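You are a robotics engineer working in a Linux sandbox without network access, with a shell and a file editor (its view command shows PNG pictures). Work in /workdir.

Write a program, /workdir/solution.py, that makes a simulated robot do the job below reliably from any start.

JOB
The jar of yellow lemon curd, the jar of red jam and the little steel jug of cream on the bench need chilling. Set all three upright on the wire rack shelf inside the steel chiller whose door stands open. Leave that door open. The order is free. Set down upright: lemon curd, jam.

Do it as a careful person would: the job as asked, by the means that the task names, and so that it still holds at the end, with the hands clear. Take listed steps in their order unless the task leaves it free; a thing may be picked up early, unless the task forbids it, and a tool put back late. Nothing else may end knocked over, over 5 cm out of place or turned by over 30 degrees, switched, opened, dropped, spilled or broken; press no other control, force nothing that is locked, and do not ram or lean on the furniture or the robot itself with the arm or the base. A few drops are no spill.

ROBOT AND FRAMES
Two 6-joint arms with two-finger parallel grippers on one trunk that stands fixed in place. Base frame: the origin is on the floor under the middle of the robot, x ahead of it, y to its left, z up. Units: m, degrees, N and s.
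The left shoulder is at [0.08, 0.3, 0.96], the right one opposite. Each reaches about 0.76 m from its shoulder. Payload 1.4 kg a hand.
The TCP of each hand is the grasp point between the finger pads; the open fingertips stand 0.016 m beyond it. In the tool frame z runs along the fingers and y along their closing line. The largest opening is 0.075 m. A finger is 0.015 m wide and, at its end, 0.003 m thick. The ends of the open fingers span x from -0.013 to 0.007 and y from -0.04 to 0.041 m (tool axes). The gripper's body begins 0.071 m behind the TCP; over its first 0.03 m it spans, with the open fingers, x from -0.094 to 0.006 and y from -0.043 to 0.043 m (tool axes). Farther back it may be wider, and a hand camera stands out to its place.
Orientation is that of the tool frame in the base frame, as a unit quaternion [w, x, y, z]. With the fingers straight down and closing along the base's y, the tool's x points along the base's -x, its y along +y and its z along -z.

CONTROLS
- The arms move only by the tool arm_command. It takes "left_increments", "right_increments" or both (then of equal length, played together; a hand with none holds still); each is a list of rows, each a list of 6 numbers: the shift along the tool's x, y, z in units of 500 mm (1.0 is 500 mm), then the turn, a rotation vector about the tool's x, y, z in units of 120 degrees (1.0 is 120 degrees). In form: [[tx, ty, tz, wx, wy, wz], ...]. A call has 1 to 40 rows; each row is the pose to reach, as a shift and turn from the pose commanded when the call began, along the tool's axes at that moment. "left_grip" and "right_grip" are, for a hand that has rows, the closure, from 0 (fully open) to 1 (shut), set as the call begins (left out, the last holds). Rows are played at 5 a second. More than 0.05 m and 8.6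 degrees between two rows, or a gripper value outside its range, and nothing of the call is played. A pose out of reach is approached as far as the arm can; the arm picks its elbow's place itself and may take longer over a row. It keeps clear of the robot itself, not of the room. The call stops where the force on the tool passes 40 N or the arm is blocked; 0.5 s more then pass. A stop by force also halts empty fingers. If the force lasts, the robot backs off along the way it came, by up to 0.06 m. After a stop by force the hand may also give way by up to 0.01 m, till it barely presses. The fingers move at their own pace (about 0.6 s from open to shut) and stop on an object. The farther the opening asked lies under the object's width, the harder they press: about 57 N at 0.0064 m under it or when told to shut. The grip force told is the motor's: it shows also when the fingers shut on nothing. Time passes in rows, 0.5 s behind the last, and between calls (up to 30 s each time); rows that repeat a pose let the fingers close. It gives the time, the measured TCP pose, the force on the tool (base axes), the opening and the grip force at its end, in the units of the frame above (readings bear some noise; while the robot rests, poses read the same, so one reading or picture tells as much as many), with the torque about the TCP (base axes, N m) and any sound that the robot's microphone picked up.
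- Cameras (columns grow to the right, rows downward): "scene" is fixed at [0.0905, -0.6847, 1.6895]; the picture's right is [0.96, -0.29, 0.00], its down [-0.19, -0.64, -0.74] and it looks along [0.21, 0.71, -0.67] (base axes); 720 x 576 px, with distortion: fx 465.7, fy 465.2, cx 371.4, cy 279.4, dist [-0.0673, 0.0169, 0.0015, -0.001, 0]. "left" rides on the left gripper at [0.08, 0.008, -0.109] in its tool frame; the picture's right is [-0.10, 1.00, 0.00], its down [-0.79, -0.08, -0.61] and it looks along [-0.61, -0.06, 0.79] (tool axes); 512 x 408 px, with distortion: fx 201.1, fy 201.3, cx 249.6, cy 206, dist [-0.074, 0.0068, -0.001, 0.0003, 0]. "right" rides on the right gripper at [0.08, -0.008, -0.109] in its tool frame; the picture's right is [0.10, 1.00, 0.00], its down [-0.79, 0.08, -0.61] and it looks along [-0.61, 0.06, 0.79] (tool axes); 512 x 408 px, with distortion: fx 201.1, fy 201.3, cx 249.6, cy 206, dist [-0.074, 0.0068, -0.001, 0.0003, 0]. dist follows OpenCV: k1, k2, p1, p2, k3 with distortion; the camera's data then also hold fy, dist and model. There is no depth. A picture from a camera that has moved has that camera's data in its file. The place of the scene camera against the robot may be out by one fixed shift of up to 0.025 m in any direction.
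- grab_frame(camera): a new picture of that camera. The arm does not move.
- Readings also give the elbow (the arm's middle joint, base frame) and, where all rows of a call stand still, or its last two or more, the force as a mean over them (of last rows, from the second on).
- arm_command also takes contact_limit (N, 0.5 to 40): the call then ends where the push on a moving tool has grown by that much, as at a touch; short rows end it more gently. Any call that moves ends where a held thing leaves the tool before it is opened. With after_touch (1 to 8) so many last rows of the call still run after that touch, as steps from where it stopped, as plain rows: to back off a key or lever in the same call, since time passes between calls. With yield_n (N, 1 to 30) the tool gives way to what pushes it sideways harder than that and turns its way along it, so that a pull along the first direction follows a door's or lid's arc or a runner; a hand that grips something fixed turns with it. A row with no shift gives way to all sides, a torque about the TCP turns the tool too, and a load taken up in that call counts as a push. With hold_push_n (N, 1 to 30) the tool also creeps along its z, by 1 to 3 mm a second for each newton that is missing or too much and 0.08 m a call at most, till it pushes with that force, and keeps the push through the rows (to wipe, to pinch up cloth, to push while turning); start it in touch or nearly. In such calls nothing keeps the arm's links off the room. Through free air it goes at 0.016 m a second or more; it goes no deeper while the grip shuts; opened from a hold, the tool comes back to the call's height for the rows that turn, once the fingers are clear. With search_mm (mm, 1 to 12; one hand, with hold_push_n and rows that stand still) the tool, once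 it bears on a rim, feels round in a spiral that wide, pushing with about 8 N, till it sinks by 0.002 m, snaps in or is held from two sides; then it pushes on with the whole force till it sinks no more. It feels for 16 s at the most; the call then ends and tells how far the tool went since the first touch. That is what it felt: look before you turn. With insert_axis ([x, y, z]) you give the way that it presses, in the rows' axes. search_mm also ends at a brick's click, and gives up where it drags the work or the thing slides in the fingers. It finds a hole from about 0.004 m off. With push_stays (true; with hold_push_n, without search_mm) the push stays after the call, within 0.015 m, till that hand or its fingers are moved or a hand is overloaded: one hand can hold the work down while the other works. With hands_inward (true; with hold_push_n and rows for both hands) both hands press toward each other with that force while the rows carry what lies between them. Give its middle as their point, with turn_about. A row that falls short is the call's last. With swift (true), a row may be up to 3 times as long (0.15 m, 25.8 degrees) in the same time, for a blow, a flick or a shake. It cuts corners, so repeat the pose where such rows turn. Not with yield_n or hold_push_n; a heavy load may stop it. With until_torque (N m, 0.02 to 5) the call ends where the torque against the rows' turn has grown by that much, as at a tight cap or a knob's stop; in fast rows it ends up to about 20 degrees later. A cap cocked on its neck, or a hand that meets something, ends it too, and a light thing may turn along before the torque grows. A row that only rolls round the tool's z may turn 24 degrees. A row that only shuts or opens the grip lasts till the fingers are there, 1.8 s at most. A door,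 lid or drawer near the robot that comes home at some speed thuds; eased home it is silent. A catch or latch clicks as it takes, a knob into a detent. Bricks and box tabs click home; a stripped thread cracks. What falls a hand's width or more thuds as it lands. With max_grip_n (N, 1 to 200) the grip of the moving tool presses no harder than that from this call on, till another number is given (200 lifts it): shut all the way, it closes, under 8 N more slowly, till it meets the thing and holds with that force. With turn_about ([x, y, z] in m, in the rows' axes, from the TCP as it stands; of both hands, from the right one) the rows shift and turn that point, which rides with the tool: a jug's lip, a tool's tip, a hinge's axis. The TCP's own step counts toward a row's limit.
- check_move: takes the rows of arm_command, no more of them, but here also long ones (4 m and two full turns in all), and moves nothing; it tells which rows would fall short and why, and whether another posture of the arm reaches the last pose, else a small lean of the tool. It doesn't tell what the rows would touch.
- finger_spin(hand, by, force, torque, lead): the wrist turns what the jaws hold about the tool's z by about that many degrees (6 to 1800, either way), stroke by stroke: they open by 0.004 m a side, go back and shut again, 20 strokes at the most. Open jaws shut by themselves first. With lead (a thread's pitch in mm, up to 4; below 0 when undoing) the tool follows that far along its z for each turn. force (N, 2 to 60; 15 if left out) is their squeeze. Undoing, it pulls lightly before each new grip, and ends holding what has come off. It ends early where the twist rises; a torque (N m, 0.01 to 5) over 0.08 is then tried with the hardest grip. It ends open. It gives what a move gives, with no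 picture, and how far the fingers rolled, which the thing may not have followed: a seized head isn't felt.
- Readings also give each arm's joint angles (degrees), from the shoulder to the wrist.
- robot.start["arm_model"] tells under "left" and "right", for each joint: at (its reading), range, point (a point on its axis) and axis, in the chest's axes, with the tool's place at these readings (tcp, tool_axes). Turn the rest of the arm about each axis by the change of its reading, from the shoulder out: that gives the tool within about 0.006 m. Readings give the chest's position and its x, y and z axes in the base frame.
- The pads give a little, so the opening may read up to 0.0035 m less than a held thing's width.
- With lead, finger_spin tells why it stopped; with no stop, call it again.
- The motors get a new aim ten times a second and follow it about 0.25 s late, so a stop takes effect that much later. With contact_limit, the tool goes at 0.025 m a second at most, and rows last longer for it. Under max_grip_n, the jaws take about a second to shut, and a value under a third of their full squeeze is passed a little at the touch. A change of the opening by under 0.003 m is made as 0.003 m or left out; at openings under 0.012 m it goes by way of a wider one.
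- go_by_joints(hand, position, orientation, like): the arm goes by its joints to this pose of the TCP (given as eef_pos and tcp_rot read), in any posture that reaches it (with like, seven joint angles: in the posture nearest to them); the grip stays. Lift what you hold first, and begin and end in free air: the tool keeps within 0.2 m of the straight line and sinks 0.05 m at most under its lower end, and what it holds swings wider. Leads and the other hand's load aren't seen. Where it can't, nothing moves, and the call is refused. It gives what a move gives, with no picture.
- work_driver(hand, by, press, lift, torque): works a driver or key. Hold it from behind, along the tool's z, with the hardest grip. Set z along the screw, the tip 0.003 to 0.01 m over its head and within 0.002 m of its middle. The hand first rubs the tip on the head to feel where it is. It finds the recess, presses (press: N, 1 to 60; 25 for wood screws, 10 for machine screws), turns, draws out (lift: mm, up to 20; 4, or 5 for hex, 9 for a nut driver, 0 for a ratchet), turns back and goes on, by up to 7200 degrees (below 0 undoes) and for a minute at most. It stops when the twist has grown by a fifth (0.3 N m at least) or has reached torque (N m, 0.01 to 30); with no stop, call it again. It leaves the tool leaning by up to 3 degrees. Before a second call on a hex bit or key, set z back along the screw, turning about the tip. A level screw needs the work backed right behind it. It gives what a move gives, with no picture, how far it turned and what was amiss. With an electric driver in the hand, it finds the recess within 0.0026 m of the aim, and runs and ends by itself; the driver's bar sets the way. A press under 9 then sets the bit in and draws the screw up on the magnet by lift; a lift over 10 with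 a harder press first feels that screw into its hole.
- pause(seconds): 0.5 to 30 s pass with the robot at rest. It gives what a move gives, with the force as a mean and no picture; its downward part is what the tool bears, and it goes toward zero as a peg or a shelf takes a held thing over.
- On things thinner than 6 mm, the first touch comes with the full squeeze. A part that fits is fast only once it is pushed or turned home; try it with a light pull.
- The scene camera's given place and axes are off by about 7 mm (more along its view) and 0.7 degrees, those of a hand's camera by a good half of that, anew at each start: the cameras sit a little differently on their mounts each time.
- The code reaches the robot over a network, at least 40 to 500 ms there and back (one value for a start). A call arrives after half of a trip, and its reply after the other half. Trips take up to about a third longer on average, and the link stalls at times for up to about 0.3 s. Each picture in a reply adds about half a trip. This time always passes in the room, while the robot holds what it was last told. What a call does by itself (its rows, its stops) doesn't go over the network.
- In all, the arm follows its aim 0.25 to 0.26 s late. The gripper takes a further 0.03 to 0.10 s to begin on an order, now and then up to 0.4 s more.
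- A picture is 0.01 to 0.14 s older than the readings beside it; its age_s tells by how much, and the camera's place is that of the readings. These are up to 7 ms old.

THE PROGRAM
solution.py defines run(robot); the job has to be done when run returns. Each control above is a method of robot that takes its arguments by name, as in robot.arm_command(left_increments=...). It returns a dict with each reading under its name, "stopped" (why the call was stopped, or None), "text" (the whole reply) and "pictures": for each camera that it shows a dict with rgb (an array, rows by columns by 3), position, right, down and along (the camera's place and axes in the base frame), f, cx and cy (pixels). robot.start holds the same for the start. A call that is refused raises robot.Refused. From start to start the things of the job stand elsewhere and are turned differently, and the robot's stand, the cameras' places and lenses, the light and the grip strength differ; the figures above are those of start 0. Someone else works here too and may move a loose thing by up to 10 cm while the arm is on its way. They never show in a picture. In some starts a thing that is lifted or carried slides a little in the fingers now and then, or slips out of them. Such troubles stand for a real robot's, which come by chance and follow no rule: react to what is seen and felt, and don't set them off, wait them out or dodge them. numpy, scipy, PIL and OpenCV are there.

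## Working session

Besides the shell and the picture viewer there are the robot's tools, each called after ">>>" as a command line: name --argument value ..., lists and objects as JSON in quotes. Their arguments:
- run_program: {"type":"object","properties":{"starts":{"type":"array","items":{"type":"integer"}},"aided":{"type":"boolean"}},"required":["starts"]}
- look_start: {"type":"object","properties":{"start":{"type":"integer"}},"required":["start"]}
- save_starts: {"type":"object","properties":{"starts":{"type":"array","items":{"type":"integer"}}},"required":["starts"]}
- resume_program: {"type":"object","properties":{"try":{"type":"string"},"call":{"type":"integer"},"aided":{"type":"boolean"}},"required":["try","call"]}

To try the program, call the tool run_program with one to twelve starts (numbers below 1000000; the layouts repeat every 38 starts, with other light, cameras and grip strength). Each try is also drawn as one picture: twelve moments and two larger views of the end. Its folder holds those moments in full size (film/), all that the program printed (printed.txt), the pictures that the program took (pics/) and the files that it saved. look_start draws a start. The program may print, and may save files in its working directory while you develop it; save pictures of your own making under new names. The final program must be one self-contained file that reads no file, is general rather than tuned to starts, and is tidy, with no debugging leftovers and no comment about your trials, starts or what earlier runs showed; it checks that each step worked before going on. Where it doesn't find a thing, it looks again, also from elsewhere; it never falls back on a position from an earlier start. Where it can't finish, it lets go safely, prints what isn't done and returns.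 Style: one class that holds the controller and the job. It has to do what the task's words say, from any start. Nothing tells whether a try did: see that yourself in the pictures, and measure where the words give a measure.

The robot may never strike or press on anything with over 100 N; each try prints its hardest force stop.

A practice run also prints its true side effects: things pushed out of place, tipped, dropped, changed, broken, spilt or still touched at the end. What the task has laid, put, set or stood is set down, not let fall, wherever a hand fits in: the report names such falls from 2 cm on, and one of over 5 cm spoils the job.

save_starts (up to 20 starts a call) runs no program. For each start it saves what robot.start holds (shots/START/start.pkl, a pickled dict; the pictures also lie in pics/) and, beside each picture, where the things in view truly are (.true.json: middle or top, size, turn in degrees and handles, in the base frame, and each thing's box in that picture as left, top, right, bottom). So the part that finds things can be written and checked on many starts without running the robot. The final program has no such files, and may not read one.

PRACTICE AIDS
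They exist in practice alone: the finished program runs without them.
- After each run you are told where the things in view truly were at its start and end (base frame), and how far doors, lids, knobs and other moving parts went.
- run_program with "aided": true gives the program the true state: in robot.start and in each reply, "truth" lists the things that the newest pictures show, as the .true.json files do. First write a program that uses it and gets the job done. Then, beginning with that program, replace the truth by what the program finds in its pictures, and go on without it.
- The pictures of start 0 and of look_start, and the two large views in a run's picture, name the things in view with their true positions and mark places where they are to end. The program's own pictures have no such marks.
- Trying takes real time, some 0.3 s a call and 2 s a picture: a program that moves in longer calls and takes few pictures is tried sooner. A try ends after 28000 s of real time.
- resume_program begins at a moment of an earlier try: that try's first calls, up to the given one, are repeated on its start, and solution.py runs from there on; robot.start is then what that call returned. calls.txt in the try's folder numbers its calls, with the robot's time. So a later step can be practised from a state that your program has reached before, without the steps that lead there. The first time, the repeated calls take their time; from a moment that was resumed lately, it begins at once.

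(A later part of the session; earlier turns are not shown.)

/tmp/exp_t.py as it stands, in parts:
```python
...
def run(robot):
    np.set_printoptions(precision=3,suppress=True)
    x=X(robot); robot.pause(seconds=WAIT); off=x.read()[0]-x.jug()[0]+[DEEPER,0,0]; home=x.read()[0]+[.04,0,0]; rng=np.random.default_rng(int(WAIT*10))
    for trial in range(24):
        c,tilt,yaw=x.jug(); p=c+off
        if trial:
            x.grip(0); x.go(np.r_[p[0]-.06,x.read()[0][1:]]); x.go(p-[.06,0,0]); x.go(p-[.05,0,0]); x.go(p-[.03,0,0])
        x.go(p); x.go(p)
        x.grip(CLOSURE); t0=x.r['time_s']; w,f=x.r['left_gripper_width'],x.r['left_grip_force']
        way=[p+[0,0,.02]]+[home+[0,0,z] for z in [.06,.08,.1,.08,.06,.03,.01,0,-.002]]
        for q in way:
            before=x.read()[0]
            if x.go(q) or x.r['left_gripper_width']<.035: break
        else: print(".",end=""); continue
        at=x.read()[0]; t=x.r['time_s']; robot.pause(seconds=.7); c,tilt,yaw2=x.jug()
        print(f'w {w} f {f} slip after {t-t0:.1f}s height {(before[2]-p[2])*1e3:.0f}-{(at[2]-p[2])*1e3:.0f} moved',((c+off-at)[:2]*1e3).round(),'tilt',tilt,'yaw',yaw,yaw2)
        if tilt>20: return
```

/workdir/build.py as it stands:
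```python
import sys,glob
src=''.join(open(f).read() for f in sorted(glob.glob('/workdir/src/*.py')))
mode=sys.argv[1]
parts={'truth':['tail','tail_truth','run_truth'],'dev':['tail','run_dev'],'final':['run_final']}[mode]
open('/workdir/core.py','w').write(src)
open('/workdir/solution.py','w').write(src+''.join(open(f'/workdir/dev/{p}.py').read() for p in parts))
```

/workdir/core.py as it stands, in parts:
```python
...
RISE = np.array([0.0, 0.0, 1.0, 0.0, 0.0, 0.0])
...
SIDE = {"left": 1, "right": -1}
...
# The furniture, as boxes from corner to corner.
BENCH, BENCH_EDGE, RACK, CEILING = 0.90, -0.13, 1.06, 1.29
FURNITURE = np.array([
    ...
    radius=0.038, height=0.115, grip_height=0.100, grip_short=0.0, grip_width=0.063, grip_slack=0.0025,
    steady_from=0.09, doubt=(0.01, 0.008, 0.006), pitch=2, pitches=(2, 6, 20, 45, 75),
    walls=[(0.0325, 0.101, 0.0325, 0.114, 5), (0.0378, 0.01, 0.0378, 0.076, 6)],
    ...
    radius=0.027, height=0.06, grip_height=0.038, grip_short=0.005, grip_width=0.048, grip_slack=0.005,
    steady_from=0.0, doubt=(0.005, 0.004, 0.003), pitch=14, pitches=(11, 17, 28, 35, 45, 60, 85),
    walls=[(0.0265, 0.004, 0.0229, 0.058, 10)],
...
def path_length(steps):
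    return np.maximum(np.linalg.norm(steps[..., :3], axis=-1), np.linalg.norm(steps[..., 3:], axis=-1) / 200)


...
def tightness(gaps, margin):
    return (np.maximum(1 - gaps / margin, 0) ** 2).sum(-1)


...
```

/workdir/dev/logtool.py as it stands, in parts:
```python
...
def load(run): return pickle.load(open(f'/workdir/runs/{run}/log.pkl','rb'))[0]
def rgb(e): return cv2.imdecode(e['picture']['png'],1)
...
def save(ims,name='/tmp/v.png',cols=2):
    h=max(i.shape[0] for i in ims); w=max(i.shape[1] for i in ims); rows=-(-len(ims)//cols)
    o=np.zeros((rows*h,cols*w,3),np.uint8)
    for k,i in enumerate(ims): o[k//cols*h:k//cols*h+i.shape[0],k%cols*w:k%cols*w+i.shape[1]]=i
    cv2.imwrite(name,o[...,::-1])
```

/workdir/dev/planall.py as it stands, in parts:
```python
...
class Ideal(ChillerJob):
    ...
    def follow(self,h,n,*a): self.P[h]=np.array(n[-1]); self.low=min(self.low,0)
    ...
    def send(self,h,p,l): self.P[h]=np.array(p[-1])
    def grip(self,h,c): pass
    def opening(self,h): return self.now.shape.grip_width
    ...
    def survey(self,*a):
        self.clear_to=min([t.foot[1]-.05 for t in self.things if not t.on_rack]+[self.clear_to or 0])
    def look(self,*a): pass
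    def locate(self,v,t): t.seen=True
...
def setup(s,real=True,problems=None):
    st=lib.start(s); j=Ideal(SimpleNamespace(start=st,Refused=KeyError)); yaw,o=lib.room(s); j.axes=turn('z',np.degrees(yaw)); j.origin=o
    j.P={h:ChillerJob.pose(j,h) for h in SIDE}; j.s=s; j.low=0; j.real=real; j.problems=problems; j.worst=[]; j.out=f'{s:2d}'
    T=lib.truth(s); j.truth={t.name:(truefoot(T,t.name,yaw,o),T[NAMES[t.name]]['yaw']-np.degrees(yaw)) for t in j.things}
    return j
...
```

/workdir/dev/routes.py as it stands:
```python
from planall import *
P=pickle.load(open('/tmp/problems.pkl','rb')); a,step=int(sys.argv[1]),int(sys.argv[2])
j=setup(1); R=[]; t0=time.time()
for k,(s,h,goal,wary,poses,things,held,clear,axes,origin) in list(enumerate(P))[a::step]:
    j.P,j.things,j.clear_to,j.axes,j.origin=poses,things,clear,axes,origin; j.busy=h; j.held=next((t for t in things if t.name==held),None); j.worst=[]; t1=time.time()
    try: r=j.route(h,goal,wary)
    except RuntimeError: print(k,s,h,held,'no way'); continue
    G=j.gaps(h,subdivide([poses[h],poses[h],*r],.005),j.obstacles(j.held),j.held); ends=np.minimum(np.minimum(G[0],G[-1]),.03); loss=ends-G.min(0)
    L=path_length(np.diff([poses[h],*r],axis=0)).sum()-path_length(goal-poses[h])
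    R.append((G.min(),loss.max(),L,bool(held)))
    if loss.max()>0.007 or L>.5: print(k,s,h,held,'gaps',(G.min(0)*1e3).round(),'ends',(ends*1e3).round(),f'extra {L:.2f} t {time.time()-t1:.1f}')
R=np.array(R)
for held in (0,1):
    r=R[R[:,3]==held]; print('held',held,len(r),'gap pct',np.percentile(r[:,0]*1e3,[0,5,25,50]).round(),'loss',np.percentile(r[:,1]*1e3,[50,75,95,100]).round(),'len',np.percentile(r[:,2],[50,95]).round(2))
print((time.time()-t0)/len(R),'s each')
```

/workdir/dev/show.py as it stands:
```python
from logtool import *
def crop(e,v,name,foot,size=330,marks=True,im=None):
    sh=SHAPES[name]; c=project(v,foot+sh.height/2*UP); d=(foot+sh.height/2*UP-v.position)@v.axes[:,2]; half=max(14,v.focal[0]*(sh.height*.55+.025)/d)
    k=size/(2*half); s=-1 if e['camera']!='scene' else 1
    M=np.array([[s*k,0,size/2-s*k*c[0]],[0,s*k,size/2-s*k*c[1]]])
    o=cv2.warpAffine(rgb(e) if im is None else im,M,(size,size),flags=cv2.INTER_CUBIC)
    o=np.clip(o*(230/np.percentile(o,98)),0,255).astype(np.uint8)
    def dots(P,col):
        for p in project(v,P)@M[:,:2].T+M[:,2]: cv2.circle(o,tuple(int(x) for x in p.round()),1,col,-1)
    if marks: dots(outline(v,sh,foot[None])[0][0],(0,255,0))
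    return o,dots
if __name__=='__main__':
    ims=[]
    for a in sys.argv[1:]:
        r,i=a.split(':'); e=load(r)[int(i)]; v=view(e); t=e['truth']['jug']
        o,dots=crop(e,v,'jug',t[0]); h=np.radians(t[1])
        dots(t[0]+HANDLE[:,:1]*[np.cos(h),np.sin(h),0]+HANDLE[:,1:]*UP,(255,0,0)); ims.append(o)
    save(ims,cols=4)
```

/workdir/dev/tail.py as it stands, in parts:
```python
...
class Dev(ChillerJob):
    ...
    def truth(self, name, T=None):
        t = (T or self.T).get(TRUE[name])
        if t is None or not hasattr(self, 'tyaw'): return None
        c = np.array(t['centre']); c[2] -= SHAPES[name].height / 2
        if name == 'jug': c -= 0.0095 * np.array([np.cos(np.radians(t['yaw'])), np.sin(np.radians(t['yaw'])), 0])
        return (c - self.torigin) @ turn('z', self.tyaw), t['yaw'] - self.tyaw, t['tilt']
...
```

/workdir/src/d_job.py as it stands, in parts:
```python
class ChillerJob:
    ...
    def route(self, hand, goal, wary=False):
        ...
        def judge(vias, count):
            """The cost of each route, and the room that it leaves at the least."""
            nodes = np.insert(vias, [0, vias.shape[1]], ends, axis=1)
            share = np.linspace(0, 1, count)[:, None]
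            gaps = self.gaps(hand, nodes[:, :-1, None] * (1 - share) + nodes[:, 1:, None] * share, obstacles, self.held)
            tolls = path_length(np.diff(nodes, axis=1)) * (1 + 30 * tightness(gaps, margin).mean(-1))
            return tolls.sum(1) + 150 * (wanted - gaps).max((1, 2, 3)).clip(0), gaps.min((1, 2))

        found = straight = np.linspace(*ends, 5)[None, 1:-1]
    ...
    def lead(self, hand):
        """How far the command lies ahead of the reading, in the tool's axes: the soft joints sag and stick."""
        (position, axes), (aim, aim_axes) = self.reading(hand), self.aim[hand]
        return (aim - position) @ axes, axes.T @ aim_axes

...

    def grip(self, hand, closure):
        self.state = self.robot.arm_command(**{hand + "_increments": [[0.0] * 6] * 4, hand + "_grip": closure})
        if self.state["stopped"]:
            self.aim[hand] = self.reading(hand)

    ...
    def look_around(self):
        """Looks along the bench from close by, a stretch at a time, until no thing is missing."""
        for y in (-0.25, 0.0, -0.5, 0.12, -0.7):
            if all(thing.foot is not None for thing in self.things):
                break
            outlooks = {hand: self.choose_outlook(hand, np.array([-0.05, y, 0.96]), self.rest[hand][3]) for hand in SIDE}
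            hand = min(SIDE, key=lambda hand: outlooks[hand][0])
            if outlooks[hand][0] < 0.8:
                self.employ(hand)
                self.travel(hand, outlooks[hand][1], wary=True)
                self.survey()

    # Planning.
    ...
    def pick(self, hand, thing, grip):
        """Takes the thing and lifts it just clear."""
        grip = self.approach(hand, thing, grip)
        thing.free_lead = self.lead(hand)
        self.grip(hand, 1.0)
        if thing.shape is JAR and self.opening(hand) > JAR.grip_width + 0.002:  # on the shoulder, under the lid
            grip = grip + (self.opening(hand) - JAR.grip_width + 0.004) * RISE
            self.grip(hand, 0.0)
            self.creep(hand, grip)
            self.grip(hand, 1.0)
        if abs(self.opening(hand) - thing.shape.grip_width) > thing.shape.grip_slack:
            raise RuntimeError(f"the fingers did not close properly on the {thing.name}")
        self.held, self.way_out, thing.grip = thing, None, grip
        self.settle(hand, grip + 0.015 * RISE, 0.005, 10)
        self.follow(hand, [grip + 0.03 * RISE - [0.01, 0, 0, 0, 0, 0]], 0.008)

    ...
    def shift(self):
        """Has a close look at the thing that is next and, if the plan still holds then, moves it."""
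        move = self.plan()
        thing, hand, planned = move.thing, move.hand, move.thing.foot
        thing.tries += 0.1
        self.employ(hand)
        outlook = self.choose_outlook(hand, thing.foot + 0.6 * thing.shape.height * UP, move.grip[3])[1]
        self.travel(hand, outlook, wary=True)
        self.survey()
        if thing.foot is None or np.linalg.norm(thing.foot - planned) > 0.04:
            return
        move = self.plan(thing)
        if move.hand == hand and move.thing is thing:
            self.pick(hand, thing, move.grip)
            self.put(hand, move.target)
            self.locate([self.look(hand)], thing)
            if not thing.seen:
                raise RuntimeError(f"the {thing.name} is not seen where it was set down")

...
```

>>> resume_program --try "029_start79" --call 195 --aided true

```text
start 79: the program ran to its end; ended at 766 s after 435 calls; force stops 0; side effects: little jug is still touched; picture: runs/037_start79/film.png
truly, at the start (base frame, m): little milk jug middle [0.483, 0.0, 0.93], turned -17.0 degrees; blast chiller shelf top [0.75, 0.34, 1.06], turned 90.0 degrees; lemon curd jar middle [0.502, 0.183, 0.957], turned -21.0 degrees; strawberry jam jar middle [0.543, -0.113, 0.957], turned 164.0 degrees; small dough roll tray middle [0.5, -0.275, 0.906], turned -90.0 degrees; right dough roll middle [0.5, -0.325, 0.92], turned 90.0 degrees; left dough roll middle [0.5, -0.225, 0.92], turned 90.0 degrees; spare lids drawer middle [0.624, 0.33, 0.711], slid to 0.0 (shut 0.0, open 0.42); dough prover door middle [0.598, -0.251, 1.106], turned to 0.0 degrees (shut 0.0, open 100.0); prover water dish middle [0.69, -0.34, 0.968], turned 90.0 degrees; water jug middle [0.536, -0.597, 0.965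], turned -130.0 degrees; bulk cupboard left door middle [0.478, -0.208, 0.501], turned to 0.0 degrees (shut 0.0, open 100.0)
truly, at the end (base frame, m): little milk jug middle [0.516, -0.003, 0.931], turned -41.0 degrees; blast chiller shelf top [0.75, 0.34, 1.06], turned 90.0 degrees; lemon curd jar middle [0.653, 0.213, 1.117], turned -20.0 degrees; strawberry jam jar middle [0.654, 0.468, 1.117], turned 163.0 degrees; left dough roll middle [0.5, -0.225, 0.92], turned 90.0 degrees; small dough roll tray middle [0.5, -0.275, 0.906], turned -90.0 degrees; dough prover door middle [0.598, -0.251, 1.106], turned to 0.0 degrees (shut 0.0, open 100.0); right dough roll middle [0.5, -0.325, 0.92], turned 90.0 degrees; prover water dish middle [0.69, -0.34, 0.968], turned 90.0 degrees; spare lids drawer middle [0.624, 0.33, 0.711], slid to 0.0 (shut 0.0, open 0.42); blast chiller switch middle [0.575, 0.17, 1.346], turned to 0.0 degrees (shut 0.0, open 24.0)
truly, parts that move: spare lids drawer slides from 0 (shut) to 420 (open) mm: 0 at the start, 0 to 0 on the way, 0 at the end; dough prover door turns from 0 (shut) to 100 (open) degrees: 0 at the start, 0 to 0 on the way, 0 at the end; bulk cupboard left door turns from 0 (shut) to 100 (open) degrees: 0 at the start, 0 to 0 on the way, 0 at the end; blast chiller switch turns from 0 (shut) to 24 (open) degrees: 0 at the start, 0 to 0 on the way, 0 at the end
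w 0.0462 f 13.1 slip after 4.2s height 3-66 moved [24.  4.] tilt 0 yaw -17.0 -107.0
w 0.0472 f 11.8 slip after 3.1s height -0-62 moved [26.  6.] tilt 0 yaw -107.0 -66.0
..........w 0.0493 f 7.4 slip after 3.7s height 1-66 moved [-4.  8.] tilt 0 yaw -47.0 -46.0
...........
```

```bash
cd /workdir && sed -i 's/\[.06,.08,.1,.08,.06,.03,.01,0,-.002\]/[.04,.055,.07,.085,.1,.06,.02,0,-.002]/; s/way=\[p+\[0,0,.02\]\]/way=[p+[0,0,.03]]/; s/range(24)/range(36)/' /tmp/exp_t.py && sed 's/PARAMS/1.0, None, 1.3, 0.0/' /tmp/exp_t.py > solution.py
```

```text
(no output)
```

>>> resume_program --try "029_start79" --call 195 --aided true

```text
start 79: the program ran to its end; ended at 337 s after 107 calls; force stops 0; side effects: little jug tipped; spilled 38 ml or g; something was spilt; picture: runs/038_start79/film.png
truly, at the start (base frame, m): little milk jug middle [0.483, 0.0, 0.93], turned -17.0 degrees; blast chiller shelf top [0.75, 0.34, 1.06], turned 90.0 degrees; lemon curd jar middle [0.502, 0.183, 0.957], turned -21.0 degrees; strawberry jam jar middle [0.543, -0.113, 0.957], turned 164.0 degrees; small dough roll tray middle [0.5, -0.275, 0.906], turned -90.0 degrees; right dough roll middle [0.5, -0.325, 0.92], turned 90.0 degrees; left dough roll middle [0.5, -0.225, 0.92], turned 90.0 degrees; spare lids drawer middle [0.624, 0.33, 0.711], slid to 0.0 (shut 0.0, open 0.42); dough prover door middle [0.598, -0.251, 1.106], turned to 0.0 degrees (shut 0.0, open 100.0); prover water dish middle [0.69, -0.34, 0.968], turned 90.0 degrees; water jug middle [0.536, -0.597, 0.965], turned -130.0 degrees; bulk cupboard left door middle [0.478, -0.208, 0.501], turned to 0.0 degrees (shut 0.0, open 100.0)
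truly, at the end (base frame, m): little milk jug middle [0.544, 0.034, 0.926], turned -92.0 degrees; blast chiller shelf top [0.75, 0.34, 1.06], turned 90.0 degrees; lemon curd jar middle [0.653, 0.213, 1.117], turned -20.0 degrees; strawberry jam jar middle [0.654, 0.468, 1.117], turned 163.0 degrees; left dough roll middle [0.5, -0.225, 0.92], turned 90.0 degrees; dough prover door middle [0.598, -0.251, 1.106], turned to -0.0 degrees (shut 0.0, open 100.0); small dough roll tray middle [0.5, -0.275, 0.906], turned -90.0 degrees; right dough roll middle [0.5, -0.325, 0.92], turned 90.0 degrees; blast chiller switch middle [0.575, 0.17, 1.346], turned to 0.0 degrees (shut 0.0, open 24.0); prover water dish middle [0.69, -0.34, 0.968], turned 90.0 degrees
truly, parts that move: spare lids drawer slides from 0 (shut) to 420 (open) mm: 0 at the start, 0 to 0 on the way, 0 at the end; dough prover door turns from 0 (shut) to 100 (open) degrees: 0 at the start, 0 to 0 on the way, -0 at the end; bulk cupboard left door turns from 0 (shut) to 100 (open) degrees: 0 at the start, 0 to 0 on the way, 0 at the end; blast chiller switch turns from 0 (shut) to 24 (open) degrees: 0 at the start, 0 to 0 on the way, 0 at the end
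.....w 0.0454 f 55.0 slip after 5.4s height 54-80 moved [29. 42.] tilt 94 yaw -21.0 -92.0
```

```bash
cd /workdir && sed 's/PARAMS/1.0, 10, 2.1, 0.005/' /tmp/exp_t.py > solution.py
```

```text
(no output)
```

>>> resume_program --try "029_start79" --call 195 --aided true

```text
start 79: the program ran to its end; ended at 751 s after 420 calls; force stops 0; side effects: little jug tipped; spilled 38 ml or g; little jug was dropped, not set down; something was spilt; picture: runs/039_start79/film.png
truly, at the start (base frame, m): little milk jug middle [0.483, 0.0, 0.93], turned -17.0 degrees; blast chiller shelf top [0.75, 0.34, 1.06], turned 90.0 degrees; lemon curd jar middle [0.502, 0.183, 0.957], turned -21.0 degrees; strawberry jam jar middle [0.543, -0.113, 0.957], turned 164.0 degrees; small dough roll tray middle [0.5, -0.275, 0.906], turned -90.0 degrees; right dough roll middle [0.5, -0.325, 0.92], turned 90.0 degrees; left dough roll middle [0.5, -0.225, 0.92], turned 90.0 degrees; spare lids drawer middle [0.624, 0.33, 0.711], slid to 0.0 (shut 0.0, open 0.42); dough prover door middle [0.598, -0.251, 1.106], turned to 0.0 degrees (shut 0.0, open 100.0); prover water dish middle [0.69, -0.34, 0.968], turned 90.0 degrees; water jug middle [0.536, -0.597, 0.965], turned -130.0 degrees; bulk cupboard left door middle [0.478, -0.208, 0.501], turned to 0.0 degrees (shut 0.0, open 100.0)
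truly, at the end (base frame, m): little milk jug middle [0.553, -0.052, 0.92], turned 83.0 degrees; blast chiller shelf top [0.75, 0.34, 1.06], turned 90.0 degrees; lemon curd jar middle [0.653, 0.213, 1.117], turned -20.0 degrees; strawberry jam jar middle [0.654, 0.468, 1.117], turned 163.0 degrees; left dough roll middle [0.5, -0.225, 0.92], turned 90.0 degrees; dough prover door middle [0.598, -0.251, 1.106], turned to -0.0 degrees (shut 0.0, open 100.0); small dough roll tray middle [0.5, -0.275, 0.906], turned -90.0 degrees; right dough roll middle [0.5, -0.325, 0.92], turned 90.0 degrees; blast chiller switch middle [0.575, 0.17, 1.346], turned to 0.0 degrees (shut 0.0, open 24.0); prover water dish middle [0.69, -0.34, 0.968], turned 90.0 degrees
truly, parts that move: spare lids drawer slides from 0 (shut) to 420 (open) mm: 0 at the start, 0 to 0 on the way, 0 at the end; dough prover door turns from 0 (shut) to 100 (open) degrees: 0 at the start, 0 to 0 on the way, -0 at the end; bulk cupboard left door turns from 0 (shut) to 100 (open) degrees: 0 at the start, 0 to 0 on the way, 0 at the end; blast chiller switch turns from 0 (shut) to 24 (open) degrees: 0 at the start, 0 to 0 on the way, 0 at the end
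......w 0.0463 f 12.8 slip after 3.2s height 8-38 moved [-5.  3.] tilt 0 yaw -18.0 -24.0
..........w 0.0458 f 10.8 slip after 4.7s height 39-67 moved [-5. -4.] tilt 0 yaw -21.0 -31.0
....w 0.0458 f 10.4 slip after 6.4s height 70-97 moved [ 40. -63.] tilt 95 yaw -22.0 83.0
```

```bash
cd /workdir
python - <<'E'
from dev.sub import *
sub(A,"    steady_from=0.09, doubt","    squeeze=60, steady_from=0.09, doubt")
sub(A,"    steady_from=0.0, doubt","    squeeze=15, steady_from=0.0, doubt")
sub(D,'''    def grip(self, hand, closure):
        self.state = self.robot.arm_command(**{hand + "_increments": [[0.0] * 6] * 4, hand + "_grip": closure})
''','''    def grip(self, hand, closure, squeeze=60):
        order = {hand + "_increments": [[0.0] * 6] * 5, hand + "_grip": closure}
        self.state = self.robot.arm_command(max_grip_n=squeeze, **order)
''')
sub(D,'''        thing.free_lead = self.lead(hand)
        self.grip(hand, 1.0)''','''        thing.free_lead = self.lead(hand)
        self.grip(hand, 1.0, thing.shape.squeeze)''')
sub(D,'''        self.follow(hand, [grip + 0.03 * RISE - [0.01, 0, 0, 0, 0, 0]], 0.008)''','''        self.follow(hand, [grip + [np.clip(MID_BENCH - grip[0], -0.01, 0.01), 0, 0.03, 0, 0, 0]], 0.008)''')
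sub(A,"BENCH, BENCH_EDGE, RACK, CEILING = 0.90, -0.13, 1.06, 1.29","BENCH, BENCH_EDGE, MID_BENCH, RACK, CEILING = 0.90, -0.13, -0.08, 1.06, 1.29")
sub(D,'''            gaps = self.gaps(hand, nodes[:, :-1, None] * (1 - share) + nodes[:, 1:, None] * share, obstacles, self.held)
            tolls = path_length(np.diff(nodes, axis=1)) * (1 + 30 * tightness(gaps, margin).mean(-1))
            return tolls.sum(1) + 150 * (wanted - gaps).max((1, 2, 3)).clip(0), gaps.min((1, 2))
''','''            poses = nodes[:, :-1, None] * (1 - share) + nodes[:, 1:, None] * share
            gaps = self.gaps(hand, poses, obstacles, self.held)
            toll = 1 + 30 * tightness(gaps, margin)
            if self.held:
                toll += 40 * (poses[..., 2] - low[2]) + 200 * (MID_BENCH - poses[..., 0]).clip(0)
            cost = (path_length(np.diff(nodes, axis=1)) * toll.mean(-1)).sum(1)
            return cost + 150 * (wanted - gaps).max((1, 2, 3)).clip(0), gaps.min((1, 2))
''')
sub(D,'''            self.locate([self.look(hand)], thing)
''','''            self.survey()
''')
sub(T,'''    def grip(self, hand, closure):
        super().grip(hand, closure);''','''    def grip(self, hand, closure, *a):
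        super().grip(hand, closure, *a);''')
E
sed -i 's/def grip(self,h,c): pass/def grip(self,h,c,*a): pass/' dev/planall.py
python build.py dev; sed -i 's/    if loss.max()>0.007/    if held and k%9==0: print(k,s,held,poses[h][:4],np.array(r)[:,:4].round(2).tolist())\n    if loss.max()>0.007/' dev/routes.py; (python dev/routes.py 0 2 > /tmp/r0.txt 2>&1 & python dev/routes.py 1 2 > /tmp/r1.txt 2>&1; wait; cat /tmp/r0.txt /tmp/r1.txt)
```

```text
2 0 left None gaps [46. 31. 47. 44.] ends [30. 30. 30. 30.] extra 0.73 t 0.6
4 0 left jam gaps [28. 16. 50. 17.  8.] ends [30. 30. 30. 30.  8.] extra 0.11 t 3.8
66 5 left jam gaps [129.  20.  59.  21.  11.] ends [30. 27. 30. 30. 11.] extra 0.21 t 4.1
72 5 jug [ -0.09   -0.118   0.971 -72.   ] [[-0.08, -0.16, 0.99, -62.43], [-0.08, -0.16, 0.98, -55.02], [-0.07, -0.16, 0.98, -40.5], [-0.08, -0.04, 0.98, 30.0]]
108 7 jug [-0.072 -0.236  0.968 36.   ] [[-0.08, -0.17, 0.99, 21.54], [-0.07, -0.05, 1.0, 7.7], [-0.07, -0.04, 1.03, 7.04], [-0.07, 0.0, 1.11, 0.0]]
206 15 left None gaps [46. 39. 37. 36.] ends [30. 30. 30. 30.] extra 0.59 t 0.6
260 20 left None gaps [43. 38. 48. 60.] ends [30. 30. 30. 30.] extra 0.64 t 0.6
286 21 left jam gaps [45. 23. 44. 32. 11.] ends [30. 30. 30. 30. 11.] extra 0.02 t 0.7
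342 25 jam [-0.047 -0.538  1.03   0.   ] [[-0.07, -0.5, 1.03, -8.15], [-0.07, -0.43, 1.04, -16.1], [-0.08, -0.35, 1.03, -1.42], [-0.08, -0.24, 1.04, 0.0]]
396 28 jam [ -0.065  -0.478   1.03  -18.   ] [[-0.08, -0.48, 1.1, -23.01], [-0.08, -0.29, 1.09, 8.11], [-0.08, 0.05, 1.03, -4.22], [-0.06, 0.13, 1.18, 0.0]]
432 30 jam [-0.07 -0.08  1.03 18.  ] [[-0.08, -0.07, 1.03, 19.09], [-0.07, -0.06, 1.03, 20.79], [-0.08, -0.01, 1.03, 31.58], [-0.06, 0.0, 1.04, 36.0]]
504 36 jam [-0.088 -0.249  1.03   0.   ] [[-0.08, -0.24, 1.08, -2.92], [-0.06, -0.1, 1.14, -32.9], [-0.05, -0.04, 1.17, -22.48], [-0.06, 0.02, 1.18, -9.0]]
522 37 jug [ -0.036  -0.346   0.97  -36.   ] [[-0.07, -0.33, 0.98, -37.46], [-0.08, -0.28, 0.98, -26.85], [-0.07, -0.16, 0.99, -26.97], [-0.08, 0.0, 0.98, 0.0]]
held 0 197 gap pct [ 0. 22. 28. 35.] loss [-5.  0.  0.  0.] len [0.01 0.21]
held 1 67 gap pct [-11.   6.  11.  20.] loss [ 0.  0.  6. 14.] len [0.03 0.13]
0.5929349109982 s each
53 4 left jam gaps [122.  19.  51.  24.  11.] ends [30. 27. 30. 30. 11.] extra 0.25 t 4.0
405 29 lemon curd [-0.07  -0.102  1.03   0.   ] [[-0.07, 0.04, 1.04, -23.72], [-0.08, 0.03, 1.11, -16.75], [-0.08, 0.03, 1.12, -17.51], [-0.06, 0.02, 1.18, -9.0]]
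held 0 201 gap pct [ 4. 19. 27. 35.] loss [-5.  0.  0.  6.] len [0.01 0.15]
held 1 62 gap pct [ 9. 11. 11. 20.] loss [0. 0. 0. 9.] len [0.03 0.1 ]
0.5711807832971725 s each
```

```bash
cd /workdir && awk '$2>72 && $2<80' runs/029_start79/calls.txt; cat > solution.py <<'E'
import numpy as np
from scipy.spatial.transform import Rotation
class X:
    def __init__(s,robot):
        s.robot=robot; s.r=robot.start; s.aim=s.read(); s.R=s.aim[1]
    def read(s): return np.array(s.r['left_eef_pos']),Rotation.from_quat(np.roll(s.r['left_tcp_rot'],-1)).as_matrix()
    def go(s,p,step=.006):
        (q,Q),(a,A)=s.read(),s.aim; d=p-q; rv=Rotation.from_matrix(Q.T@s.R).as_rotvec(degrees=True)
        n=int(np.linalg.norm(d)/step)+1
        s.r=s.robot.arm_command(left_increments=[list(np.r_[d@A/.5,rv/120]*min((i+1)/n,1)) for i in range(n+1)])
        s.aim=s.read() if s.r['stopped'] else (a+d,A@Rotation.from_rotvec(rv,degrees=True).as_matrix())
        return s.r['stopped']
    def grip(s,c,f): s.r=s.robot.arm_command(left_increments=[[0]*6]*6,left_grip=c,max_grip_n=f)
    def show(s,tag):
        t=[x for x in s.robot.grab_frame(camera='left')['truth'] if 'jam' in x['name']] or [x for x in s.robot.grab_frame(camera='scene')['truth'] if 'jam' in x['name']]
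        print(tag,s.read()[0],s.r['left_gripper_width'],s.r['left_grip_force'],t and (t[0]['centre'],t[0]['tilt']),(s.r['stopped'] or '')[:50])
def run(robot):
    np.set_printoptions(precision=4,suppress=True)
    x=X(robot); p=x.read()[0]; x.show('start'); x.go(p+[0,0,.005]); x.go(p+[0,0,.005]); p=x.read()[0]
    x.grip(.2,200); x.show('narrow')
    x.grip(1,20); x.show('shut 20')
    x.grip(1,200); x.show('shut')
    for k in range(5): x.go(p+[0,0,.008]); x.show('lift')
    for k in range(3): x.go(p+[-.015*(k+1),0,.008]); x.show('pull')
E
```

```text
47 72.1 s arm_command
48 72.2 s grab_frame
49 73.6 s arm_command
50 74.6 s arm_command
51 74.7 s grab_frame
52 76.2 s arm_command
53 77.4 s arm_command
54 79.0 s arm_command
55 79.8 s go_by_joints
```

>>> resume_program --try "029_start79" --call 50 --aided true

```text
start 79: the program ran to its end; ended at 97 s after 25 calls; force stops 0; side effects: none; picture: runs/040_start79/film.png
truly, at the start (base frame, m): little milk jug middle [0.483, 0.0, 0.93], turned -17.0 degrees; blast chiller shelf top [0.75, 0.34, 1.06], turned 90.0 degrees; lemon curd jar middle [0.502, 0.183, 0.957], turned -21.0 degrees; strawberry jam jar middle [0.543, -0.113, 0.957], turned 164.0 degrees; small dough roll tray middle [0.5, -0.275, 0.906], turned -90.0 degrees; right dough roll middle [0.5, -0.325, 0.92], turned 90.0 degrees; left dough roll middle [0.5, -0.225, 0.92], turned 90.0 degrees; spare lids drawer middle [0.624, 0.33, 0.711], slid to 0.0 (shut 0.0, open 0.42); dough prover door middle [0.598, -0.251, 1.106], turned to 0.0 degrees (shut 0.0, open 100.0); prover water dish middle [0.69, -0.34, 0.968], turned 90.0 degrees; water jug middle [0.536, -0.597, 0.965], turned -130.0 degrees; bulk cupboard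 left door middle [0.478, -0.208, 0.501], turned to 0.0 degrees (shut 0.0, open 100.0)
truly, at the end (base frame, m): little milk jug middle [0.483, 0.0, 0.93], turned -17.0 degrees; blast chiller shelf top [0.75, 0.34, 1.06], turned 90.0 degrees; lemon curd jar middle [0.524, 0.118, 0.957], turned -19.0 degrees; strawberry jam jar middle [0.552, -0.115, 0.957], turned 163.0 degrees; left dough roll middle [0.5, -0.225, 0.92], turned 90.0 degrees; small dough roll tray middle [0.5, -0.275, 0.906], turned -90.0 degrees; dough prover door middle [0.598, -0.251, 1.106], turned to -0.0 degrees (shut 0.0, open 100.0); right dough roll middle [0.5, -0.325, 0.92], turned 90.0 degrees; prover water dish middle [0.69, -0.34, 0.968], turned 90.0 degrees; blast chiller switch middle [0.575, 0.17, 1.346], turned to 0.0 degrees (shut 0.0, open 24.0)
truly, parts that move: spare lids drawer slides from 0 (shut) to 420 (open) mm: 0 at the start, 0 to 0 on the way, 0 at the end; dough prover door turns from 0 (shut) to 100 (open) degrees: 0 at the start, 0 to 0 on the way, -0 at the end; bulk cupboard left door turns from 0 (shut) to 100 (open) degrees: 0 at the start, 0 to 0 on the way, 0 at the end; blast chiller switch turns from 0 (shut) to 24 (open) degrees: 0 at the start, 0 to 0 on the way, 0 at the end
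start [ 0.508  -0.1143  1.0115] 0.075 0.1 ([0.543, -0.113, 0.957], 0) 
narrow [ 0.5082 -0.1145  1.0141] 0.0601 0.1 ([0.543, -0.113, 0.957], 0) 
shut 20 [ 0.5036 -0.1191  1.0149] 0.0006 0.1 ([0.552, -0.12, 0.959], 3) 
shut [ 0.5036 -0.1191  1.0149] 0.0006 0.2 ([0.552, -0.12, 0.959], 3) 
lift [ 0.5041 -0.1187  1.0154] 0.0006 0.2 ([0.552, -0.12, 0.959], 3) 
lift [ 0.5078 -0.1153  1.0189] 0.0006 0.1 ([0.552, -0.119, 0.96], 6) 
lift [ 0.508  -0.1151  1.0191] 0.0006 0.0 ([0.552, -0.119, 0.96], 6) 
lift [ 0.5082 -0.1151  1.0192] 0.0006 0.2 ([0.552, -0.119, 0.96], 6) 
lift [ 0.5081 -0.1147  1.0198] 0.0006 0.3 ([0.552, -0.119, 0.96], 6) 
pull [ 0.5031 -0.1066  1.0202] 0.0006 0.0 ([0.552, -0.115, 0.958], 2) 
pull [ 0.482  -0.113   1.0283] 0.0006 0.1 ([0.552, -0.115, 0.957], 0) 
pull [ 0.4634 -0.1144  1.0231] 0.0006 0.2 ([0.552, -0.115, 0.957], 0)
```

```bash
cd /workdir && python - <<'E'
s=open('solution.py').read()
s=s[:s.index('def run(')].replace("(s.r['stopped'] or '')[:50])","(s.r['stopped'] or '')[:50]); return np.array(t[0]['centre'])")
s+='''def run(robot):
    np.set_printoptions(precision=4,suppress=True)
    x=X(robot); p0=x.read()[0]+[0,0,.005]; c=c0=x.show('start')
    for short in (.032,.030,.028,.026,.024,.022):
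        p=p0+(c-c0)*[1,1,0]+[.034-short,0,0]
        for k in range(4): x.go(p,.003)
        x.show(f'at {short}')
        x.grip(1,20); x.show(' shut 20')
        if x.r['left_gripper_width']>.04: break
        x.grip(0,200); x.go(p-[.02,0,0]); c=x.show(' open')
    x.grip(1,200); x.show(' shut')
    for k in range(5): x.go(p+[0,0,.008]); x.show('lift')
    for k in range(3): x.go(p+[-.015*(k+1),0,.008]); x.show('pull')
'''
open('solution.py','w').write(s)
E
```

```text
(no output)
```

>>> resume_program --try "029_start79" --call 50 --aided true

```text
start 79: the program ran to its end; ended at 110 s after 36 calls; force stops 0; side effects: none; picture: runs/041_start79/film.png
truly, at the start (base frame, m): little milk jug middle [0.483, 0.0, 0.93], turned -17.0 degrees; blast chiller shelf top [0.75, 0.34, 1.06], turned 90.0 degrees; lemon curd jar middle [0.502, 0.183, 0.957], turned -21.0 degrees; strawberry jam jar middle [0.543, -0.113, 0.957], turned 164.0 degrees; small dough roll tray middle [0.5, -0.275, 0.906], turned -90.0 degrees; right dough roll middle [0.5, -0.325, 0.92], turned 90.0 degrees; left dough roll middle [0.5, -0.225, 0.92], turned 90.0 degrees; spare lids drawer middle [0.624, 0.33, 0.711], slid to 0.0 (shut 0.0, open 0.42); dough prover door middle [0.598, -0.251, 1.106], turned to 0.0 degrees (shut 0.0, open 100.0); prover water dish middle [0.69, -0.34, 0.968], turned 90.0 degrees; water jug middle [0.536, -0.597, 0.965], turned -130.0 degrees; bulk cupboard left door middle [0.478, -0.208, 0.501], turned to 0.0 degrees (shut 0.0, open 100.0)
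truly, at the end (base frame, m): little milk jug middle [0.483, 0.0, 0.93], turned -17.0 degrees; blast chiller shelf top [0.75, 0.34, 1.06], turned 90.0 degrees; lemon curd jar middle [0.524, 0.118, 0.957], turned -19.0 degrees; strawberry jam jar middle [0.552, -0.123, 0.957], turned 171.0 degrees; left dough roll middle [0.5, -0.225, 0.92], turned 90.0 degrees; small dough roll tray middle [0.5, -0.275, 0.906], turned -90.0 degrees; dough prover door middle [0.598, -0.251, 1.106], turned to -0.0 degrees (shut 0.0, open 100.0); right dough roll middle [0.5, -0.325, 0.92], turned 90.0 degrees; prover water dish middle [0.69, -0.34, 0.968], turned 90.0 degrees; blast chiller switch middle [0.575, 0.17, 1.346], turned to 0.0 degrees (shut 0.0, open 24.0)
truly, parts that move: spare lids drawer slides from 0 (shut) to 420 (open) mm: 0 at the start, 0 to 0 on the way, 0 at the end; dough prover door turns from 0 (shut) to 100 (open) degrees: 0 at the start, 0 to 0 on the way, -0 at the end; bulk cupboard left door turns from 0 (shut) to 100 (open) degrees: 0 at the start, 0 to 0 on the way, 0 at the end; blast chiller switch turns from 0 (shut) to 24 (open) degrees: 0 at the start, 0 to 0 on the way, 0 at the end; dough prover switch turns from 0 (shut) to 24 (open) degrees: 0 at the start, 0 to 0 on the way, 0 at the end
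start [ 0.508  -0.1143  1.0115] 0.075 0.1 ([0.543, -0.113, 0.957], 0) 
at 0.032 [ 0.5101 -0.1144  1.0159] 0.075 0.0 ([0.543, -0.113, 0.957], 0) 
 shut 20 [ 0.5076 -0.1176  1.0156] 0.0364 1.8 ([0.552, -0.117, 0.958], 1) stopped in row 1 (left hand): the held thing left 
 open [ 0.4939 -0.1126  1.009 ] 0.075 0.0 ([0.552, -0.117, 0.957], 0) 
at 0.03 [ 0.522  -0.1179  1.0135] 0.075 0.0 ([0.552, -0.117, 0.957], 0) 
 shut 20 [ 0.5221 -0.1183  1.0137] 0.0599 16.5 ([0.552, -0.117, 0.957], 0) 
 shut [ 0.5221 -0.1183  1.0137] 0.0594 53.0 ([0.552, -0.117, 0.958], 0) 
lift [ 0.5218 -0.1186  1.0144] 0.0592 51.8 ([0.552, -0.117, 0.958], 0) 
lift [ 0.5199 -0.1197  1.015 ] 0.0588 49.2 ([0.552, -0.117, 0.958], 0) 
lift [ 0.5207 -0.1188  1.0158] 0.0585 48.8 ([0.552, -0.117, 0.958], 1) 
lift [ 0.5207 -0.1175  1.0168] 0.0578 44.6 ([0.552, -0.115, 0.958], 2) 
lift [ 0.5139 -0.1265  1.0403] 0.0 39.0 ([0.551, -0.125, 0.963], 13) stopped in row 3 (left hand): the held thing left 
pull [ 0.5067 -0.1216  1.0313] 0.0 38.8 ([0.552, -0.123, 0.96], 5) 
pull [ 0.4939 -0.1152  1.0128] 0.0 39.1 ([0.552, -0.123, 0.957], 0) 
pull [ 0.4757 -0.117   1.0241] 0.0 39.7 ([0.552, -0.123, 0.957], 0)
```

```bash
cd /workdir
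python build.py dev; cat > dev/t1.py <<'E'
from planall import *
for s in map(int,sys.argv[1:]):
    j=setup(s); print(s,'yaw',round(np.degrees(np.arctan2(j.axes[1,0],j.axes[0,0]))),{k:(v[0][:2].round(3).tolist(),round((v[1]+180)%360-180)) for k,v in j.truth.items()},[((np.array([.06,.3*SIDE[h],.96])-j.origin)@j.axes)[:2].round(2).tolist() for h in SIDE])
E
python dev/t1.py 6 33 13 37 27 32 14 35; python dev/planall.py quick 6 33 13 37 27 32 14 35 2>&1 | grep -v Trouble; cat crop.py | head -20
```

```text
6 yaw 0 {'lemon curd': ([-0.067, -0.168], 135), 'jam': ([-0.063, -0.467], 165), 'jug': ([0.016, -0.303], 99)} [[-0.42, 0.06], [-0.42, -0.54]]
33 yaw 0 {'lemon curd': ([-0.067, -0.187], 63), 'jam': ([-0.065, -0.441], 9), 'jug': ([0.013, -0.286], 11)} [[-0.52, -0.14], [-0.52, -0.74]]
13 yaw 0 {'lemon curd': ([-0.07, 0.021], -30), 'jam': ([0.059, -0.291], 54), 'jug': ([-0.075, -0.148], 37)} [[-0.37, 0.11], [-0.37, -0.49]]
37 yaw 0 {'lemon curd': ([-0.052, -0.23], 37), 'jam': ([-0.073, -0.463], -164), 'jug': ([-0.022, -0.348], 97)} [[-0.47, 0.01], [-0.47, -0.59]]
27 yaw 0 {'lemon curd': ([-0.067, -0.243], -106), 'jam': ([-0.064, -0.506], -168), 'jug': ([-0.027, -0.39], -86)} [[-0.42, 0.06], [-0.42, -0.54]]
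32 yaw 0 {'lemon curd': ([-0.094, 0.064], -177), 'jam': ([-0.099, -0.262], 91), 'jug': ([-0.039, -0.114], -109)} [[-0.52, -0.14], [-0.52, -0.74]]
14 yaw 0 {'lemon curd': ([-0.059, -0.122], 109), 'jam': ([-0.068, -0.47], -25), 'jug': ([-0.045, -0.356], -86)} [[-0.52, -0.04], [-0.52, -0.64]]
35 yaw 0 {'lemon curd': ([-0.04, -0.231], 111), 'jam': ([-0.03, -0.551], -4), 'jug': ([-0.089, -0.456], 83)} [[-0.52, 0.11], [-0.52, -0.49]]
 6 | lem l 0.01 h0 p2 g40 y0.13 h0 g31 | jam r 0.01 h-6 p6 g44 y-0.12 h3 g28 UNFINISHED 26s
33 | lem l 0.00 h0 p2 g40 y-0.12 h0 g31 | jam l 0.01 h0 p2 g38 y0.13 h0 g31 | jug l 3.79 h6 p28 g-9 RELAYy0.08 h0 g30 | jug l 0.00 h0 p11 g32 y0.00 h0 g32  5s
13 | lem l 0.07 h-30 p6 g26 y0.13 h0 g31 | jug r 0.02 h42 p17 g25 y-0.12 h0 g31 | jam r 6.99 h6 p2 g-17 y0.00 h15 g19  3s
37 | lem l 0.00 h0 p6 g34 y-0.12 h0 g31 | jam l 0.01 h-18 p2 g38 y0.13 h0 g31 | jug l 1.49 h-36 p35 g4 RELAYy0.00 h0 g30 | jug l 0.01 h-30 p11 g32 y0.00 h0 g32  5s
27 | lem l 0.01 h0 p2 g40 y0.13 h0 g31 | jam r 0.01 h-18 p6 g42 y-0.12 h3 g28 | jug r 0.97 h-24 p28 g10 RELAYy-0.24 h12 g30 | jug l 0.01 h-24 p11 g32 y0.00 h0 g32  5s
32 | lem l 0.01 h0 p2 g66 y0.13 h0 g31 | jam l 0.00 h0 p2 g60 y-0.12 h0 g31 | jug l 0.55 h30 p17 g11 y0.00 h0 g32  3s
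14 | lem l 0.01 h0 p6 g41 y0.13 h0 g31 | jam l 0.00 h0 p2 g41 y-0.12 h0 g31 | jug l 0.35 h-30 p17 g15 y0.00 h0 g32  5s
35 | lem l 0.02 h0 p6 g24 y-0.12 h0 g31 | jug l 0.43 h-54 p17 g16 y0.00 h0 g32 | jam r 0.27 h0 p20 g22 RELAYy-0.08 h0 g79 | jam l 0.01 h0 p2 g53 y0.13 h0 g31  8s
import cv2,sys,numpy as np
def crop(f,x0,y0,x1,y1,k,gain=1.0,grid=20):
    im=cv2.imread(f) if isinstance(f,str) else f
    c=cv2.resize(im[y0:y1,x0:x1],None,fx=k,fy=k,interpolation=cv2.INTER_CUBIC)
    c=np.clip(255*(c/255.)**(1/gain),0,255).astype(np.uint8)
    if grid:
        for x in range((x0//grid+1)*grid,x1,grid):
            X=int((x-x0+.5)*k); cv2.line(c,(X,0),(X,8),(0,255,255),1); cv2.putText(c,str(x),(X-12,20),0,0.4,(0,255,255),1)
        for y in range((y0//grid+1)*grid,y1,grid):
            Y=int((y-y0+.5)*k); cv2.line(c,(0,Y),(8,Y),(0,255,255),1); cv2.putText(c,str(y),(10,Y+4),0,0.4,(0,255,255),1)
    return c
```

```bash
cd /workdir && cat dev/show2.py dev/logtool.py; grep -n "look approach" runs/029_start80/log.txt | tail -3;  grep -n "look approach" runs/029_start81/log.txt | tail -6; grep "look approach" runs/029_start84/log.txt | tail -6
```

```text
from show import *
# usage: name RUN:idx ...   green = truth, magenta = belief after this look
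name=sys.argv[1]; ims=[]
for a in sys.argv[2:]:
    r,i=a.split(':'); L=load(r); e=L[int(i)]; v=view(e); t=e['truth'][name]; b=L[min(int(i)+1,len(L)-1)]['belief'][name][0]
    ims.append(crop(e,v,name,t[0],marks=False)[0]); o,dots=crop(e,v,name,t[0])
    if b is not None: dots(outline(v,SHAPES[name],b[None])[0][0],(255,0,255))
    ims.append(o)
save(ims,cols=4)
import sys,pickle,glob; sys.path.insert(0,'/workdir')
from core import *
np.set_printoptions(suppress=True,linewidth=200,precision=3)
def load(run): return pickle.load(open(f'/workdir/runs/{run}/log.pkl','rb'))[0]
def rgb(e): return cv2.imdecode(e['picture']['png'],1)
def view(e,features=True):
    p=dict(e['picture'],rgb=rgb(e)); v=make_view(p,e['position'],e['axes'])
    v.free=np.unpackbits(e['free'])[:v.free.size].reshape(v.free.shape); v.fitted=e['fitted']
    return add_features(v) if features else v
def runs(pat='*'): return sorted(f.split('/')[-2] for f in glob.glob(f'/workdir/runs/{pat}/log.pkl'))
def save(ims,name='/tmp/v.png',cols=2):
    h=max(i.shape[0] for i in ims); w=max(i.shape[1] for i in ims); rows=-(-len(ims)//cols)
    o=np.zeros((rows*h,cols*w,3),np.uint8)
    for k,i in enumerate(ims): o[k//cols*h:k//cols*h+i.shape[0],k%cols*w:k%cols*w+i.shape[1]]=i
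    cv2.imwrite(name,o[...,::-1])
60:189 #22 look approach right True (1 -3 0) [0.2 0.5 0.1]
62:192 #23 look approach right True (-1 -0 1) [-0.1  0.1 -0.2]
64:195 #24 look approach right True (-1 1 -1) [-0.1  0.2  0.2]
59:188 #22 look approach left True (-1 1 1) [-0.1  0.4  0.3]
61:191 #23 look approach left True (-0 0 1) [ 0.1 -0.1 -0.1]
63:194 #24 look approach left True (-0 1 -0) [ 0.1  0.  -0.1]
82:263 #30 look approach right True (1 1 -2) [-0.5  0.4  0.3]
84:265 #31 look approach right True (-0 0 -1) [-0.4  0.  -0.2]
86:268 #32 look approach right True (-1 0 1) [-0.  -0.2  0.1]
279 #25 look approach left True (1 1 -1) [-0.3 -0.2 -0.3]
285 #26 look approach left True (-0 1 0) [-0.4 -0.2  0.1]
288 #27 look approach left True (-0 0 -0) [-0.   0.1  0. ]
351 #33 look approach left True (2 -0 -0) [ 0.8  0.7 -0.5]
355 #34 look approach left True (-0 1 0) [-0.2  0.4 -0. ]
359 #35 look approach left True (0 -0 0) [-0.  -0.1 -0.3]
```

```bash
cd /workdir/dev && python - <<'E'
from logtool import *
ims=[]
for r,i in (('029_start80',23),('029_start81',22),('029_start81',31),('029_start84',26),('029_start84',34),('029_start79',30)):
    e=load(r)[i]; im=rgb(e)[20:290,120:390]; im=cv2.resize(im,None,fx=1.6,fy=1.6,interpolation=cv2.INTER_CUBIC)
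    h=e['camera']; cv2.putText(im,f"handle {(e['truth']['jug'][1]-e['poses'][h][3]+180)%360-180:.0f}",(5,20),0,.6,(255,255,0),2); ims.append(im)
save(ims,cols=3)
E
```

```text
(no output)
```

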